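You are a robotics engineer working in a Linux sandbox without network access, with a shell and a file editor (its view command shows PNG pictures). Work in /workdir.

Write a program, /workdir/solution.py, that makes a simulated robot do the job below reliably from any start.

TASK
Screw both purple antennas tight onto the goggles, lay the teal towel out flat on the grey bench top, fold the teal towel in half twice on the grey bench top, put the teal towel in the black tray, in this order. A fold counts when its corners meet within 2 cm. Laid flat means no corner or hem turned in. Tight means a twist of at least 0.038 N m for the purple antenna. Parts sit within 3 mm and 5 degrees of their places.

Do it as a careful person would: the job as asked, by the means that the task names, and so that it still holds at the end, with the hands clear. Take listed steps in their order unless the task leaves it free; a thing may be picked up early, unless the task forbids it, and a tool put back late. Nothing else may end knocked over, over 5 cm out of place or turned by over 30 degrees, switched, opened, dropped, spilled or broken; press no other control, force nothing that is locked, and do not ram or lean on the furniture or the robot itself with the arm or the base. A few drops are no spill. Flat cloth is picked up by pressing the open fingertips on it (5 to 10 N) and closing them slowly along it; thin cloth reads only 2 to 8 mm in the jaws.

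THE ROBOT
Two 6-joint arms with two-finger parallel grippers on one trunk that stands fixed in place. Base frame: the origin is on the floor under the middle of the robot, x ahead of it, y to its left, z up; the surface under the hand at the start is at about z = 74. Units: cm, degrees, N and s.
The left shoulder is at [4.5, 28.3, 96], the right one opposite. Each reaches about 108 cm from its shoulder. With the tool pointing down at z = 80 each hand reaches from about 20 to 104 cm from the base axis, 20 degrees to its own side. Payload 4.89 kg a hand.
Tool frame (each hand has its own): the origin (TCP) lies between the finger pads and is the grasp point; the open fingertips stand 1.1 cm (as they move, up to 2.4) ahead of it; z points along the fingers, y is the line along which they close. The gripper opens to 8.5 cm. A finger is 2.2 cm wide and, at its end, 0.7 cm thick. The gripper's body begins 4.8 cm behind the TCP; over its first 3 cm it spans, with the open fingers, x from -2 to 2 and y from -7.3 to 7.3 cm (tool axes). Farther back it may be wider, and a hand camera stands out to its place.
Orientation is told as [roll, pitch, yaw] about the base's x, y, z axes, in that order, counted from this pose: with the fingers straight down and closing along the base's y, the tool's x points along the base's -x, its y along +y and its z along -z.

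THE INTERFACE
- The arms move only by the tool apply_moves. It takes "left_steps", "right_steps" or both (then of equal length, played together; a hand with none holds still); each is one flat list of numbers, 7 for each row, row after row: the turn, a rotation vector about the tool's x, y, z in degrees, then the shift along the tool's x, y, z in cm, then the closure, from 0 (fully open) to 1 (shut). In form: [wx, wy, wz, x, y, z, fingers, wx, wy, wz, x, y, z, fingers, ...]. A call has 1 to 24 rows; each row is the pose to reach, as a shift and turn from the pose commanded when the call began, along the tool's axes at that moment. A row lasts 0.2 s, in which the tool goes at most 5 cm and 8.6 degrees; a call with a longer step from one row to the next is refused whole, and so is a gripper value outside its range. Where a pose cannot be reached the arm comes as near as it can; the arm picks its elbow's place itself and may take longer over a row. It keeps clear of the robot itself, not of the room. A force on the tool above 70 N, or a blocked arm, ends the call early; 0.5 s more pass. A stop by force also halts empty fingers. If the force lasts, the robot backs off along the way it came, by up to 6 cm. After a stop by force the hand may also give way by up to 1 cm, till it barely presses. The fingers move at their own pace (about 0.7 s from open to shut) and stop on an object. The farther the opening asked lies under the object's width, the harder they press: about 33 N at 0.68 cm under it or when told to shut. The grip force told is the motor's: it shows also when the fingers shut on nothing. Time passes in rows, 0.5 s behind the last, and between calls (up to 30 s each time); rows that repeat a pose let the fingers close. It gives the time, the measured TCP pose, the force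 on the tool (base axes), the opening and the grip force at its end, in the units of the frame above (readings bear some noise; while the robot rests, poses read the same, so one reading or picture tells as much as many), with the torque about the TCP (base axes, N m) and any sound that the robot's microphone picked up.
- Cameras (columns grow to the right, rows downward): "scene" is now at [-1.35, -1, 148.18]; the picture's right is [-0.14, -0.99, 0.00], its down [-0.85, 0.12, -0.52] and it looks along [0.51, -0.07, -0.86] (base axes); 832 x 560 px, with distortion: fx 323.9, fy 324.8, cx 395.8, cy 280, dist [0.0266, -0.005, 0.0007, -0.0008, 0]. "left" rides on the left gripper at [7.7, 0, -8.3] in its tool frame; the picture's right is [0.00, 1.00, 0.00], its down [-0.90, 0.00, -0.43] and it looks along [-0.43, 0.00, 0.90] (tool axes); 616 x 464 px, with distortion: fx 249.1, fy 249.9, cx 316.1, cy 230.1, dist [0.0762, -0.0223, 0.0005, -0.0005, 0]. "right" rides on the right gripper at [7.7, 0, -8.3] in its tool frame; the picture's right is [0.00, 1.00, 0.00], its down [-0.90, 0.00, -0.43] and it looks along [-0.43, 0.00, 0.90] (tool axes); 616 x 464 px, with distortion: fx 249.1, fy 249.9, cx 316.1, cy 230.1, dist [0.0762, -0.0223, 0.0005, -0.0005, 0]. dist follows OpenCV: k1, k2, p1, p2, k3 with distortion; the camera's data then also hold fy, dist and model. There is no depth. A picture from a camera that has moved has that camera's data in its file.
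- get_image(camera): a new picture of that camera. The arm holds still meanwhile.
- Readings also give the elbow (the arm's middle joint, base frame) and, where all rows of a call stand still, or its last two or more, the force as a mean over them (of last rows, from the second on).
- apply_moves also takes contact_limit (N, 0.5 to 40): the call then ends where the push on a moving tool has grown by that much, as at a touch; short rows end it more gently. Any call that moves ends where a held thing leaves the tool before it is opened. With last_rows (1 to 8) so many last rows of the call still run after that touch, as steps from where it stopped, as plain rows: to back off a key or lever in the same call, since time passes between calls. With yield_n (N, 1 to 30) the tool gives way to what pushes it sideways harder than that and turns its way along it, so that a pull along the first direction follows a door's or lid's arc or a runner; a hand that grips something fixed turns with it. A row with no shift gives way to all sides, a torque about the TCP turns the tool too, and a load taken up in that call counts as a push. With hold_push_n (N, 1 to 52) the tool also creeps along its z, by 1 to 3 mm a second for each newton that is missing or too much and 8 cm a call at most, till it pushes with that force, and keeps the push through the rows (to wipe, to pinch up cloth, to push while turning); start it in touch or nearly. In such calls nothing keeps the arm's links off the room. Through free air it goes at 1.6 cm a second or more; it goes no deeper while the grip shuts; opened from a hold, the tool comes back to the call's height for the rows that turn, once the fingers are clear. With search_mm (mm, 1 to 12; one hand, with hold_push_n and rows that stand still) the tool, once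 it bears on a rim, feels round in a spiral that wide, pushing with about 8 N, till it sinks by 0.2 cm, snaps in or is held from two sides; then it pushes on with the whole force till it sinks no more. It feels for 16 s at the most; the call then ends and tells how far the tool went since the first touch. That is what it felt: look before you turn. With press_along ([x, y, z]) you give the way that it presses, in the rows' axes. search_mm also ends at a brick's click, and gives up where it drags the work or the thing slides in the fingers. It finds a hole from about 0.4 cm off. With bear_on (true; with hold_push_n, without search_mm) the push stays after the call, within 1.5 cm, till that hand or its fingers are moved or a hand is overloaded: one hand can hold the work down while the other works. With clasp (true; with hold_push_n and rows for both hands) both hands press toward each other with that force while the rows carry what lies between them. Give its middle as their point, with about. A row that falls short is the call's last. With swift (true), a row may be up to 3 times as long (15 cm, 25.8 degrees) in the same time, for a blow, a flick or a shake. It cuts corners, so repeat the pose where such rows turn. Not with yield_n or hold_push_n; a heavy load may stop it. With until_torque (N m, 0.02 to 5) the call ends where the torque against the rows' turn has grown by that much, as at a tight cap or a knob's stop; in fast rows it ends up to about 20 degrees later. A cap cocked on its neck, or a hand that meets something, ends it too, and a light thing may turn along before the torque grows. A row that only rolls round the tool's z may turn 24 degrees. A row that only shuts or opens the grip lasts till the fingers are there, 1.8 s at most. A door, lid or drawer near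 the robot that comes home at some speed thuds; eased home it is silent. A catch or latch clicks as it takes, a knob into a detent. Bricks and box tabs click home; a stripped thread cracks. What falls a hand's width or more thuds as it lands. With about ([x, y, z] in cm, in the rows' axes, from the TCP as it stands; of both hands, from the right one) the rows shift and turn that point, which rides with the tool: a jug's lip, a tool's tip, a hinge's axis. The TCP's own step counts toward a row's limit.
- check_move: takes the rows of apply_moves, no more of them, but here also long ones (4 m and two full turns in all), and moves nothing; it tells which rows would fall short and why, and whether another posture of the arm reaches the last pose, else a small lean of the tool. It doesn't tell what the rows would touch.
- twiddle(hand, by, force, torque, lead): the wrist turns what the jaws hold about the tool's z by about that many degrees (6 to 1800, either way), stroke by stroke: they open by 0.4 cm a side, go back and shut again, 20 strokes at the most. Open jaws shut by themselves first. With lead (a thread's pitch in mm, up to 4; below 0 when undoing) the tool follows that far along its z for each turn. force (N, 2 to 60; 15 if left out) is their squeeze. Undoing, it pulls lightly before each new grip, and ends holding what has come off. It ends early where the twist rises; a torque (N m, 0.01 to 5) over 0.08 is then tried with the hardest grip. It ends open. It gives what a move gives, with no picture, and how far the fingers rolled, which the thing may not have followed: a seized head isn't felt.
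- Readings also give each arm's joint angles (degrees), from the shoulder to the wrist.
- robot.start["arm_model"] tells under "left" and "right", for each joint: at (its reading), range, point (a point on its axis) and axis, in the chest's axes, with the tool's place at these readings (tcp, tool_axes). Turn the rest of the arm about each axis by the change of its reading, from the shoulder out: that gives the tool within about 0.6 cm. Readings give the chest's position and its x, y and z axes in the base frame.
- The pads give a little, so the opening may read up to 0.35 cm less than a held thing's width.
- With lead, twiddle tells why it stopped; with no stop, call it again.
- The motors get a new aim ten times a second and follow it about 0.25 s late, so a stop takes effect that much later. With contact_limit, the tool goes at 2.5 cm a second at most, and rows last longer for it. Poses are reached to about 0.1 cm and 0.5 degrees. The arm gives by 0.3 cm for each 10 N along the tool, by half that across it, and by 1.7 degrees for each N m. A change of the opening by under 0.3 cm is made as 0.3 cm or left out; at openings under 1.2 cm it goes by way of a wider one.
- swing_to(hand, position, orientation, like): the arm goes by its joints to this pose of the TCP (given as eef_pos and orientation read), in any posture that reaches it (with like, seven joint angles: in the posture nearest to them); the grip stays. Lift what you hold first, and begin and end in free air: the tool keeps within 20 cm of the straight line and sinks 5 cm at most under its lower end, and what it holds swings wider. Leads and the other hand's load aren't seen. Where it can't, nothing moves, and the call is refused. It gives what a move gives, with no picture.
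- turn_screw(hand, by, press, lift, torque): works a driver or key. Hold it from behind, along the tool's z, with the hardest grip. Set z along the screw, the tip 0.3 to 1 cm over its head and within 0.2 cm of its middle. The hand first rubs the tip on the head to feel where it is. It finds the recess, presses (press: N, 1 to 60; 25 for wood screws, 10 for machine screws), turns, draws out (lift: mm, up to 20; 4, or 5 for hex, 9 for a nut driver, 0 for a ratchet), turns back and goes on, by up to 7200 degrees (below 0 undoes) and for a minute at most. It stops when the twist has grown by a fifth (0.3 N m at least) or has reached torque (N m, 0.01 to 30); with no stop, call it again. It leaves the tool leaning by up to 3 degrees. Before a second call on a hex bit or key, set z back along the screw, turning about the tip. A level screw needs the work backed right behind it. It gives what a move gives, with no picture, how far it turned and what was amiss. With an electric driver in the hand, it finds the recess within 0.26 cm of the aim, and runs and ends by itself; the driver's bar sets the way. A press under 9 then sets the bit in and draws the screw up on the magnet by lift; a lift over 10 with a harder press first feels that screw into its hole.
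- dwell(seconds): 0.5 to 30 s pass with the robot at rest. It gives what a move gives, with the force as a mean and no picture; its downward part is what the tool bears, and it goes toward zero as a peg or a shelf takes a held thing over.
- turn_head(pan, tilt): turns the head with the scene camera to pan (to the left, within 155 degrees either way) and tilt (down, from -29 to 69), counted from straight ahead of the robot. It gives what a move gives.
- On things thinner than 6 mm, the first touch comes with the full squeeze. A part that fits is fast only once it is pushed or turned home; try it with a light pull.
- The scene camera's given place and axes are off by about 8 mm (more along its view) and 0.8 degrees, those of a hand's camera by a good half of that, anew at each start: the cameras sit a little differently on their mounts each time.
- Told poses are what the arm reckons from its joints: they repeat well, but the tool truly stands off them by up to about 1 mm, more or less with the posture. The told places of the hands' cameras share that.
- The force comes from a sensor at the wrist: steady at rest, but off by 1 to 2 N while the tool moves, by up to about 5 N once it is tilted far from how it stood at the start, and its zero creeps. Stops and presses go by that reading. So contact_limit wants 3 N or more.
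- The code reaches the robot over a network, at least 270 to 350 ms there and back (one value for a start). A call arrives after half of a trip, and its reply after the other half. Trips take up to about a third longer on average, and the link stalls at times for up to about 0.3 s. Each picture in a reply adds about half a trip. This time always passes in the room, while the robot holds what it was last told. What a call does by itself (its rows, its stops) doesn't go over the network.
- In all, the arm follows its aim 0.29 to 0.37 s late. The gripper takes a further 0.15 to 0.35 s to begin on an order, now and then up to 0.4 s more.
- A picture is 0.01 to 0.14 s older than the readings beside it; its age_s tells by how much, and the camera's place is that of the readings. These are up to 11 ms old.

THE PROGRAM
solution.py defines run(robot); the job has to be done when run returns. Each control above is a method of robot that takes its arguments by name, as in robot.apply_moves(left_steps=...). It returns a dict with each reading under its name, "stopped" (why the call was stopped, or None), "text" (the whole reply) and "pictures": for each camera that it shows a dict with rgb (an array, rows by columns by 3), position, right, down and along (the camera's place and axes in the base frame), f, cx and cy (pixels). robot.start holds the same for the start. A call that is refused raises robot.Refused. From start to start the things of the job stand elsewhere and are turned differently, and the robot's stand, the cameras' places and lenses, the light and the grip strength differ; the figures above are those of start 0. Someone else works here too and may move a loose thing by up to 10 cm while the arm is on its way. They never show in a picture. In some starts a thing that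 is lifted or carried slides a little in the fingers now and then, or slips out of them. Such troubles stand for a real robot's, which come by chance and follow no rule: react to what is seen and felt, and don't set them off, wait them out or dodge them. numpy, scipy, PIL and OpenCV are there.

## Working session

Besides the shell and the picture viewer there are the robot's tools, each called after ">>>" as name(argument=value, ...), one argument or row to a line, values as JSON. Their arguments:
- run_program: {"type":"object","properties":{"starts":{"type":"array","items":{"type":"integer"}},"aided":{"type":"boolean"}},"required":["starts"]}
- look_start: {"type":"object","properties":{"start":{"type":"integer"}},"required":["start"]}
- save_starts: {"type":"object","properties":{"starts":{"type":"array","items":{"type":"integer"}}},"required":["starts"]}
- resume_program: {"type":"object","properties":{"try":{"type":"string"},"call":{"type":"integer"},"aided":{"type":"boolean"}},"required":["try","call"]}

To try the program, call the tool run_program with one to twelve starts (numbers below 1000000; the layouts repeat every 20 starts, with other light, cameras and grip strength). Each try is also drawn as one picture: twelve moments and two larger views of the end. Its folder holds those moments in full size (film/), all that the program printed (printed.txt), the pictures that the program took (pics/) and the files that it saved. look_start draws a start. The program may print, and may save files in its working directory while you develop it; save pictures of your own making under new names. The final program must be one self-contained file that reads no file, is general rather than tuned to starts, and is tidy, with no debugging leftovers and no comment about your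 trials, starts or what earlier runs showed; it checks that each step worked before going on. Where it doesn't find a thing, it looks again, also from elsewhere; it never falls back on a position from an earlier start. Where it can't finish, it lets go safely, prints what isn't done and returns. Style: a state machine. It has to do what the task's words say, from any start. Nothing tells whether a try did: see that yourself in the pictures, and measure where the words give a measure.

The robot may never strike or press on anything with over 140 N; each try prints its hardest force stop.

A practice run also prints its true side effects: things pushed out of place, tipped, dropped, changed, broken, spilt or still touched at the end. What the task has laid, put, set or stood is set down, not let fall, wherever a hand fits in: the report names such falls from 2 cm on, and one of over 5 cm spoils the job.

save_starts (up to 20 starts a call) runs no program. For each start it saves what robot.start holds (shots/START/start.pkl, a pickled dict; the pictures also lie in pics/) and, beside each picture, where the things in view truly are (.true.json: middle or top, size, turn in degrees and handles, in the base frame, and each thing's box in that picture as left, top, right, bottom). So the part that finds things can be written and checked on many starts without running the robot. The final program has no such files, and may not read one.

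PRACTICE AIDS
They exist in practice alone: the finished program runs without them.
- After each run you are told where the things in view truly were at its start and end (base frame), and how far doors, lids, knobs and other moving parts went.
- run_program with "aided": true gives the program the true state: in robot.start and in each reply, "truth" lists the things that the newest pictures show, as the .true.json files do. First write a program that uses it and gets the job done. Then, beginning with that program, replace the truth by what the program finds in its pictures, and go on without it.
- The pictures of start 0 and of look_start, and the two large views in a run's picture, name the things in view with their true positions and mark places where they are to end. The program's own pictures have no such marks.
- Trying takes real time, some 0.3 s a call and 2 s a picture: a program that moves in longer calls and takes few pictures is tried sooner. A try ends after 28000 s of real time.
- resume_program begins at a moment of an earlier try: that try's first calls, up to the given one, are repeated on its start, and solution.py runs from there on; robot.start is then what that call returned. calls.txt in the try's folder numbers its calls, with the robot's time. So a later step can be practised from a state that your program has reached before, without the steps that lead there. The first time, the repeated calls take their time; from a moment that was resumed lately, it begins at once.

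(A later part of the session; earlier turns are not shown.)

>>> run_program(
  starts=[0,1,2,3,4,5,6,7,8,10,11,13],
  aided=true,
)

```text
start 0: the program ran to its end; ended at 417 s after 187 calls; force stops 0; side effects: pit towel is still touched; picture: runs/070_start0/film.png
truly, at the start (base frame, cm): video goggles middle [31.5, -10.3, 76.6], turned 123.0 degrees; purple antenna middle [56.8, -22.8, 74.8], turned 45.0 degrees; purple antenna middle [51.7, -28.4, 74.8], turned 152.0 degrees; teal towel middle [47.5, 4.2, 76.1], its own corners [[45.8, 6.1, 74.3], [38.9, -5.5, 74.7], [64.9, 5.4, 74.3], [40.1, 15.3, 75.2]], 32% lying open; grey bench top top [54.9, 26.0, 74.0], turned -90.0 degrees; black tray top [38.9, -41.8, 74.4], turned -90.0 degrees; antenna holder middle [48.9, -19.0, 74.9], turned -90.0 degrees; black tray middle [38.9, -41.8, 75.7], turned -90.0 degrees
truly, at the end (base frame, cm): video goggles middle [31.5, -10.3, 76.6], turned 123.0 degrees; purple antenna middle [56.8, -22.8, 74.8], turned 45.0 degrees; purple antenna middle [51.7, -28.5, 74.8], turned 152.0 degrees; teal towel middle [39.5, -40.0, 76.5], its own corners [[28.0, -45.8, 78.6], [29.9, -46.7, 77.0], [29.5, -45.6, 75.8], [29.2, -45.6, 76.2]], 21% lying open; grey bench top top [54.9, 26.0, 74.0], turned -90.0 degrees; black tray middle [38.9, -41.8, 75.7], turned -90.0 degrees; antenna holder middle [48.9, -19.0, 74.9], turned -90.0 degrees; folded orange t-shirt middle [40.2, 88.7, 75.0], turned -91.0 degrees
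EXC 'centre'

start 1: the program ran to its end; ended at 271 s after 117 calls; force stops 0; side effects: none; picture: runs/070_start1/film.png
truly, at the start (base frame, cm): video goggles middle [41.7, -35.2, 76.6], turned 88.0 degrees; purple antenna middle [50.4, -43.4, 74.8], turned 168.0 degrees; purple antenna middle [33.3, -27.5, 74.8], turned -95.0 degrees; teal towel middle [51.1, -10.5, 76.5], its own corners [[49.5, -8.0, 74.3], [43.7, -19.6, 74.9], [57.8, -6.9, 74.3], [43.0, 0.7, 74.3]], 24% lying open; grey bench top top [59.9, 11.0, 74.0], turned -90.0 degrees; black tray top [43.9, -56.8, 74.4], turned -90.0 degrees; antenna holder middle [53.9, -34.0, 74.9], turned -90.0 degrees; black tray middle [43.9, -56.8, 75.7], turned -90.0 degrees
truly, at the end (base frame, cm): video goggles middle [41.7, -35.2, 76.6], turned 88.0 degrees; purple antenna middle [50.4, -43.4, 74.8], turned 168.0 degrees; purple antenna middle [33.3, -27.5, 74.8], turned -95.0 degrees; teal towel middle [45.7, 17.4, 74.8], its own corners [[59.9, 7.2, 74.3], [37.9, -8.1, 75.2], [61.1, 27.9, 74.3], [36.2, 42.3, 76.0]], 57% lying open; grey bench top top [59.9, 11.0, 74.0], turned -90.0 degrees; black tray top [43.9, -56.8, 74.4], turned -90.0 degrees; folded orange t-shirt middle [44.3, 73.2, 77.1], turned -89.0 degrees; antenna holder middle [53.9, -34.0, 74.9], turned -90.0 degrees; black tray middle [43.9, -56.8, 75.7], turned -90.0 degrees; folded orange t-shirt middle [45.2, 73.7, 75.0], turned -91.0 degrees
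setback: a move was stopped: stopped in row 4 (left hand): the held thing left 
not done: lay the towel flat, fold the towel twice, put the towel in the tray

start 2: the program ran to its end; ended at 300 s after 145 calls; force stops 0; side effects: none; picture: runs/070_start2/film.png
truly, at the start (base frame, cm): video goggles middle [49.7, -9.7, 76.6], turned -178.0 degrees; purple antenna middle [64.6, -17.9, 74.8], turned 125.0 degrees; purple antenna middle [64.9, -11.2, 75.5], turned -130.0 degrees; teal towel middle [53.7, 11.9, 76.6], its own corners [[51.4, 15.5, 74.3], [46.9, 2.2, 74.9], [61.7, 16.2, 74.9], [45.5, 23.1, 74.3]], 24% lying open; grey bench top top [69.9, 31.0, 74.0], turned -90.0 degrees; black tray top [53.9, -36.8, 74.4], turned -90.0 degrees; black tray middle [53.9, -36.8, 75.7], turned -90.0 degrees; antenna holder middle [62.3, -10.2, 74.9], turned -90.0 degrees
truly, at the end (base frame, cm): video goggles middle [49.7, -9.7, 76.6], turned -178.0 degrees; purple antenna middle [64.6, -17.9, 74.8], turned 125.0 degrees; purple antenna middle [64.9, -11.2, 75.5], turned -130.0 degrees; teal towel middle [45.6, 31.5, 74.8], its own corners [[37.9, 6.2, 75.9], [63.1, 20.1, 74.3], [42.5, 57.8, 74.7], [53.9, 38.4, 74.9]], 59% lying open; grey bench top top [69.9, 31.0, 74.0], turned -90.0 degrees; black tray top [53.9, -36.8, 74.4], turned -90.0 degrees; black tray middle [53.9, -36.8, 75.7], turned -90.0 degrees; antenna holder middle [62.3, -10.2, 74.9], turned -90.0 degrees
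setback: a move was stopped: stopped in row 1 (right hand): the held thing left
not done: lay the towel flat, fold the towel twice, put the towel in the tray

start 3: the program ran to its end; ended at 470 s after 204 calls; force stops 0; side effects: pit towel is still touched; picture: runs/070_start3/film.png
truly, at the start (base frame, cm): video goggles middle [45.1, -24.2, 76.6], turned 64.0 degrees; purple antenna middle [64.5, -30.9, 74.8], turned -63.0 degrees; purple antenna middle [68.3, -25.8, 74.8], turned 150.0 degrees; teal towel middle [61.2, -1.1, 76.6], its own corners [[60.4, 1.2, 74.3], [52.7, -9.6, 74.7], [68.4, -9.6, 74.8], [55.0, 10.9, 76.0]], 23% lying open; grey bench top top [64.9, 16.0, 74.0], turned -90.0 degrees; black tray top [48.9, -51.8, 74.4], turned -90.0 degrees; antenna holder middle [58.9, -29.0, 74.9], turned -90.0 degrees; black tray middle [48.9, -51.8, 75.7], turned -90.0 degrees
truly, at the end (base frame, cm): video goggles middle [45.1, -24.2, 76.6], turned 64.0 degrees; purple antenna middle [64.5, -30.9, 74.8], turned -63.0 degrees; purple antenna middle [68.3, -25.8, 74.8], turned 150.0 degrees; teal towel middle [50.3, -50.0, 77.2], its own corners [[40.2, -56.5, 77.2], [41.8, -54.4, 81.4], [40.3, -55.1, 81.2], [40.4, -54.4, 81.0]], 18% lying open; grey bench top top [64.9, 16.0, 74.0], turned -90.0 degrees; black tray middle [48.9, -51.8, 75.7], turned -90.0 degrees; antenna holder middle [58.9, -29.0, 74.9], turned -90.0 degrees; folded orange t-shirt middle [49.3, 78.2, 77.1], turned -89.0 degrees; folded orange t-shirt middle [50.2, 78.7, 75.0], turned -91.0 degrees
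EXC 'centre'

start 4: the program ran to its end; ended at 253 s after 125 calls; force stops 0; side effects: none; picture: runs/070_start4/film.png
truly, at the start (base frame, cm): video goggles middle [49.9, -23.1, 76.6], turned -72.0 degrees; purple antenna middle [71.1, -24.3, 74.8], turned -41.0 degrees; purple antenna middle [69.8, -29.9, 74.8], turned -108.0 degrees; teal towel middle [56.0, -4.2, 76.3], its own corners [[54.9, -2.5, 74.3], [50.1, -14.2, 74.3], [65.8, 0.5, 74.3], [46.8, 5.4, 74.3]], 26% lying open; grey bench top top [69.9, 16.0, 74.0], turned -90.0 degrees; black tray top [53.9, -51.8, 74.4], turned -90.0 degrees; black tray middle [53.9, -51.8, 75.7], turned -90.0 degrees; antenna holder middle [63.9, -29.0, 74.9], turned -90.0 degrees
truly, at the end (base frame, cm): video goggles middle [49.9, -23.1, 76.6], turned -72.0 degrees; purple antenna middle [71.1, -24.3, 74.8], turned -41.0 degrees; purple antenna middle [69.8, -29.9, 74.8], turned -108.0 degrees; teal towel middle [56.9, 36.9, 75.4], its own corners [[68.6, 42.5, 74.3], [61.0, 49.2, 74.3], [48.5, 17.4, 75.0], [45.0, 19.4, 76.0]], 39% lying open; grey bench top top [69.9, 16.0, 74.0], turned -90.0 degrees; black tray top [53.9, -51.8, 74.4], turned -90.0 degrees; black tray middle [53.9, -51.8, 75.7], turned -90.0 degrees; folded orange t-shirt middle [54.4, 78.2, 77.1], turned -89.0 degrees; antenna holder middle [63.9, -29.0, 74.9], turned -90.0 degrees; folded orange t-shirt middle [55.2, 78.7, 75.0], turned -91.0 degrees
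setback: a move was stopped: stopped in row 11 (left hand): the held thing left
setback: a corner of the towel is not where it was
not done: lay the towel flat, fold the towel twice, put the towel in the tray

start 5: the program ran to its end; ended at 423 s after 190 calls; force stops 0; side effects: pit towel is still touched; picture: runs/070_start5/film.png
truly, at the start (base frame, cm): video goggles middle [35.6, -13.6, 76.6], turned 94.0 degrees; purple antenna middle [55.2, -10.1, 74.8], turned 104.0 degrees; purple antenna middle [58.2, -19.3, 74.8], turned -164.0 degrees; teal towel middle [47.8, 11.7, 76.6], its own corners [[46.9, 13.9, 74.3], [39.9, 3.5, 74.6], [53.8, 2.7, 75.3], [40.9, 23.2, 74.3]], 24% lying open; grey bench top top [54.9, 26.0, 74.0], turned -90.0 degrees; black tray top [38.9, -41.8, 74.4], turned -90.0 degrees; antenna holder middle [48.9, -19.0, 74.9], turned -90.0 degrees; black tray middle [38.9, -41.8, 75.7], turned -90.0 degrees
truly, at the end (base frame, cm): video goggles middle [35.6, -13.6, 76.6], turned 94.0 degrees; purple antenna middle [55.2, -10.1, 74.8], turned 104.0 degrees; purple antenna middle [58.2, -19.3, 74.8], turned -164.0 degrees; teal towel middle [39.9, -40.5, 76.9], its own corners [[29.1, -45.8, 79.6], [31.2, -46.0, 78.3], [29.6, -47.1, 78.0], [29.6, -46.3, 78.1]], 20% lying open; grey bench top top [54.9, 26.0, 74.0], turned -90.0 degrees; black tray middle [38.9, -41.8, 75.7], turned -90.0 degrees; antenna holder middle [48.9, -19.0, 74.9], turned -90.0 degrees
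EXC 'centre'

start 6: the program ran to its end; ended at 431 s after 185 calls; force stops 0; side effects: pit towel is still touched; picture: runs/070_start6/film.png
truly, at the start (base frame, cm): video goggles middle [35.1, -13.2, 76.6], turned -1.0 degrees; purple antenna middle [56.4, -17.9, 74.8], turned -121.0 degrees; purple antenna middle [54.5, -13.9, 74.8], turned -132.0 degrees; teal towel middle [47.1, 2.4, 76.3], its own corners [[46.2, 4.3, 74.3], [39.3, -5.7, 74.6], [57.4, -4.8, 77.1], [40.4, 15.1, 74.3]], 24% lying open; grey bench top top [54.9, 26.0, 74.0], turned -90.0 degrees; black tray top [38.9, -41.8, 74.4], turned -90.0 degrees; antenna holder middle [48.9, -19.0, 74.9], turned -90.0 degrees; black tray middle [38.9, -41.8, 75.7], turned -90.0 degrees
truly, at the end (base frame, cm): video goggles middle [35.1, -13.2, 76.6], turned -1.0 degrees; purple antenna middle [56.4, -17.9, 74.8], turned -121.0 degrees; purple antenna middle [54.5, -13.9, 74.8], turned -132.0 degrees; teal towel middle [42.5, -39.5, 76.6], its own corners [[29.8, -45.9, 77.4], [53.8, -39.4, 78.7], [31.0, -46.3, 75.2], [31.7, -47.2, 77.0]], 21% lying open; grey bench top top [54.9, 26.0, 74.0], turned -90.0 degrees; black tray middle [38.9, -41.8, 75.7], turned -90.0 degrees; antenna holder middle [48.9, -19.0, 74.9], turned -90.0 degrees
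EXC 'centre'

start 7: the program ran to its end; ended at 431 s after 187 calls; force stops 0; side effects: pit towel is still touched; picture: runs/070_start7/film.png
truly, at the start (base frame, cm): video goggles middle [40.3, -16.4, 76.6], turned -66.0 degrees; purple antenna middle [61.2, -15.4, 74.8], turned -148.0 degrees; purple antenna middle [63.6, -30.1, 74.8], turned 36.0 degrees; teal towel middle [56.4, -2.0, 76.4], its own corners [[54.9, 0.9, 74.3], [48.9, -10.9, 75.0], [63.9, -0.2, 74.3], [48.6, 9.6, 74.3]], 24% lying open; grey bench top top [64.9, 21.0, 74.0], turned -90.0 degrees; black tray top [48.9, -46.8, 74.4], turned -90.0 degrees; antenna holder middle [58.9, -24.0, 74.9], turned -90.0 degrees; black tray middle [48.9, -46.8, 75.7], turned -90.0 degrees
truly, at the end (base frame, cm): video goggles middle [40.3, -16.4, 76.6], turned -66.0 degrees; purple antenna middle [60.9, -15.6, 74.8], turned -148.0 degrees; purple antenna middle [63.6, -30.1, 74.8], turned 36.0 degrees; teal towel middle [53.6, -37.3, 77.0], its own corners [[44.4, -52.8, 76.5], [45.3, -51.4, 76.6], [49.3, -20.6, 74.3], [51.0, -23.0, 74.3]], 30% lying open; grey bench top top [64.9, 21.0, 74.0], turned -90.0 degrees; black tray top [48.9, -46.8, 74.4], turned -90.0 degrees; black tray middle [48.9, -46.8, 75.7], turned -90.0 degrees; antenna holder middle [58.9, -24.0, 74.9], turned -90.0 degrees; folded orange t-shirt middle [49.4, 83.2, 77.1], turned -89.0 degrees; folded orange t-shirt middle [50.2, 83.7, 75.0], turned -91.0 degrees
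EXC 'centre'

start 8: the program ran to its end; ended at 442 s after 204 calls; force stops 1, the hardest at 70 N; side effects: pit towel is still touched; picture: runs/070_start8/film.png
truly, at the start (base frame, cm): video goggles middle [43.9, -14.4, 76.6], turned 91.0 degrees; purple antenna middle [68.0, -19.1, 74.8], turned -11.0 degrees; purple antenna middle [59.5, -23.6, 75.4], turned 4.0 degrees; teal towel middle [51.7, 3.7, 76.6], its own corners [[50.4, 6.2, 74.3], [44.9, -5.7, 74.4], [57.4, -6.0, 78.8], [44.0, 16.4, 74.3]], 24% lying open; grey bench top top [64.9, 26.0, 74.0], turned -90.0 degrees; black tray top [48.9, -41.8, 74.4], turned -90.0 degrees; black tray middle [48.9, -41.8, 75.7], turned -90.0 degrees; antenna holder middle [60.7, -17.4, 74.9], turned -88.0 degrees
truly, at the end (base frame, cm): video goggles middle [43.9, -14.4, 76.6], turned 91.0 degrees; purple antenna middle [68.0, -19.1, 74.8], turned -11.0 degrees; purple antenna middle [59.5, -23.6, 75.4], turned 4.0 degrees; teal towel middle [50.3, -40.7, 76.2], its own corners [[41.6, -45.9, 78.9], [40.9, -46.7, 79.7], [39.6, -46.6, 77.7], [39.5, -46.8, 75.6]], 22% lying open; grey bench top top [64.9, 26.0, 74.0], turned -90.0 degrees; black tray middle [48.9, -41.8, 75.7], turned -90.0 degrees; antenna holder middle [60.7, -17.4, 74.9], turned -88.0 degrees; folded orange t-shirt middle [49.3, 88.2, 77.1], turned -89.0 degrees; folded orange t-shirt middle [50.2, 88.7, 75.0], turned -91.0 degrees
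EXC 'centre'

start 10: the program ran to its end; ended at 445 s after 189 calls; force stops 1, the hardest at 70 N; side effects: pit towel is still touched; picture: runs/070_start10/film.png
truly, at the start (base frame, cm): video goggles middle [47.6, -18.3, 76.6], turned -73.0 degrees; purple antenna middle [70.5, -28.8, 74.8], turned 92.0 degrees; purple antenna middle [62.9, -32.0, 74.8], turned -2.0 degrees; teal towel middle [59.3, 8.0, 76.6], its own corners [[56.9, 11.1, 74.3], [52.6, -2.2, 74.7], [64.9, 13.5, 74.4], [52.4, 19.3, 74.3]], 25% lying open; grey bench top top [69.9, 21.0, 74.0], turned -90.0 degrees; black tray top [53.9, -46.8, 74.4], turned -90.0 degrees; antenna holder middle [63.9, -24.0, 74.9], turned -90.0 degrees; black tray middle [53.9, -46.8, 75.7], turned -90.0 degrees
truly, at the end (base frame, cm): video goggles middle [47.6, -18.3, 76.6], turned -73.0 degrees; purple antenna middle [70.5, -28.8, 74.8], turned 92.0 degrees; purple antenna middle [62.9, -32.0, 74.8], turned -2.0 degrees; teal towel middle [56.1, -45.3, 76.6], its own corners [[65.8, -48.7, 77.8], [46.1, -53.6, 77.5], [46.3, -54.6, 77.7], [47.5, -54.1, 76.0]], 19% lying open; grey bench top top [69.9, 21.0, 74.0], turned -90.0 degrees; black tray middle [53.9, -46.8, 75.7], turned -90.0 degrees; antenna holder middle [63.9, -24.0, 74.9], turned -90.0 degrees; folded orange t-shirt middle [54.4, 83.2, 77.1], turned -89.0 degrees; folded orange t-shirt middle [55.2, 83.7, 75.0], turned -91.0 degrees
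EXC 'centre'

start 11: the program ran to its end; ended at 396 s after 179 calls; force stops 1, the hardest at 70 N; side effects: none; picture: runs/070_start11/film.png
truly, at the start (base frame, cm): video goggles middle [46.4, -28.5, 76.6], turned -39.0 degrees; purple antenna middle [67.4, -41.8, 74.8], turned 39.0 degrees; purple antenna middle [60.3, -33.3, 74.8], turned 178.0 degrees; teal towel middle [56.3, -2.4, 76.4], its own corners [[55.4, 1.5, 74.3], [49.9, -11.6, 74.5], [63.7, -10.6, 77.6], [49.2, 11.2, 74.3]], 25% lying open; grey bench top top [69.9, 11.0, 74.0], turned -90.0 degrees; black tray top [53.9, -56.8, 74.4], turned -90.0 degrees; antenna holder middle [63.9, -34.0, 74.9], turned -90.0 degrees; black tray middle [53.9, -56.8, 75.7], turned -90.0 degrees
truly, at the end (base frame, cm): video goggles middle [46.4, -28.5, 76.6], turned -39.0 degrees; purple antenna middle [67.4, -41.8, 74.8], turned 39.0 degrees; purple antenna middle [60.3, -33.3, 74.8], turned 178.0 degrees; teal towel middle [51.8, 12.8, 76.2], its own corners [[41.6, 14.7, 74.6], [41.9, 13.5, 74.3], [45.1, 22.4, 74.7], [45.5, 20.7, 74.3]], 21% lying open; grey bench top top [69.9, 11.0, 74.0], turned -90.0 degrees; black tray top [53.9, -56.8, 74.4], turned -90.0 degrees; folded orange t-shirt middle [54.4, 73.2, 77.1], turned -89.0 degrees; black tray middle [53.9, -56.8, 75.7], turned -90.0 degrees; folded orange t-shirt middle [55.2, 73.7, 75.0], turned -91.0 degrees; antenna holder middle [63.9, -34.0, 74.9], turned -90.0 degrees
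not done: put the towel in the tray

start 13: the program ran to its end; ended at 428 s after 190 calls; force stops 0; side effects: pit towel is still touched; picture: runs/070_start13/film.png
truly, at the start (base frame, cm): video goggles middle [43.9, -18.8, 76.6], turned 122.0 degrees; purple antenna middle [66.5, -29.8, 74.8], turned 18.0 degrees; purple antenna middle [67.0, -21.3, 74.8], turned 93.0 degrees; teal towel middle [55.8, 8.0, 76.5], its own corners [[54.5, 11.2, 74.3], [48.4, -1.1, 74.6], [63.2, -0.5, 75.5], [49.0, 21.0, 74.3]], 25% lying open; grey bench top top [64.9, 21.0, 74.0], turned -90.0 degrees; black tray top [48.9, -46.8, 74.4], turned -90.0 degrees; antenna holder middle [58.9, -24.0, 74.9], turned -90.0 degrees; black tray middle [48.9, -46.8, 75.7], turned -90.0 degrees
truly, at the end (base frame, cm): video goggles middle [43.9, -18.8, 76.6], turned 122.0 degrees; purple antenna middle [66.5, -29.8, 74.8], turned 18.0 degrees; purple antenna middle [67.0, -21.3, 74.8], turned 93.0 degrees; teal towel middle [50.2, -44.9, 76.5], its own corners [[41.4, -51.3, 78.3], [40.0, -51.5, 78.3], [39.5, -51.0, 76.0], [40.6, -51.7, 74.8]], 20% lying open; grey bench top top [64.9, 21.0, 74.0], turned -90.0 degrees; black tray middle [48.9, -46.8, 75.7], turned -90.0 degrees; antenna holder middle [58.9, -24.0, 74.9], turned -90.0 degrees; folded orange t-shirt middle [49.4, 83.2, 77.1], turned -89.0 degrees; folded orange t-shirt middle [50.2, 83.7, 75.0], turned -91.0 degrees
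EXC 'centre'
```

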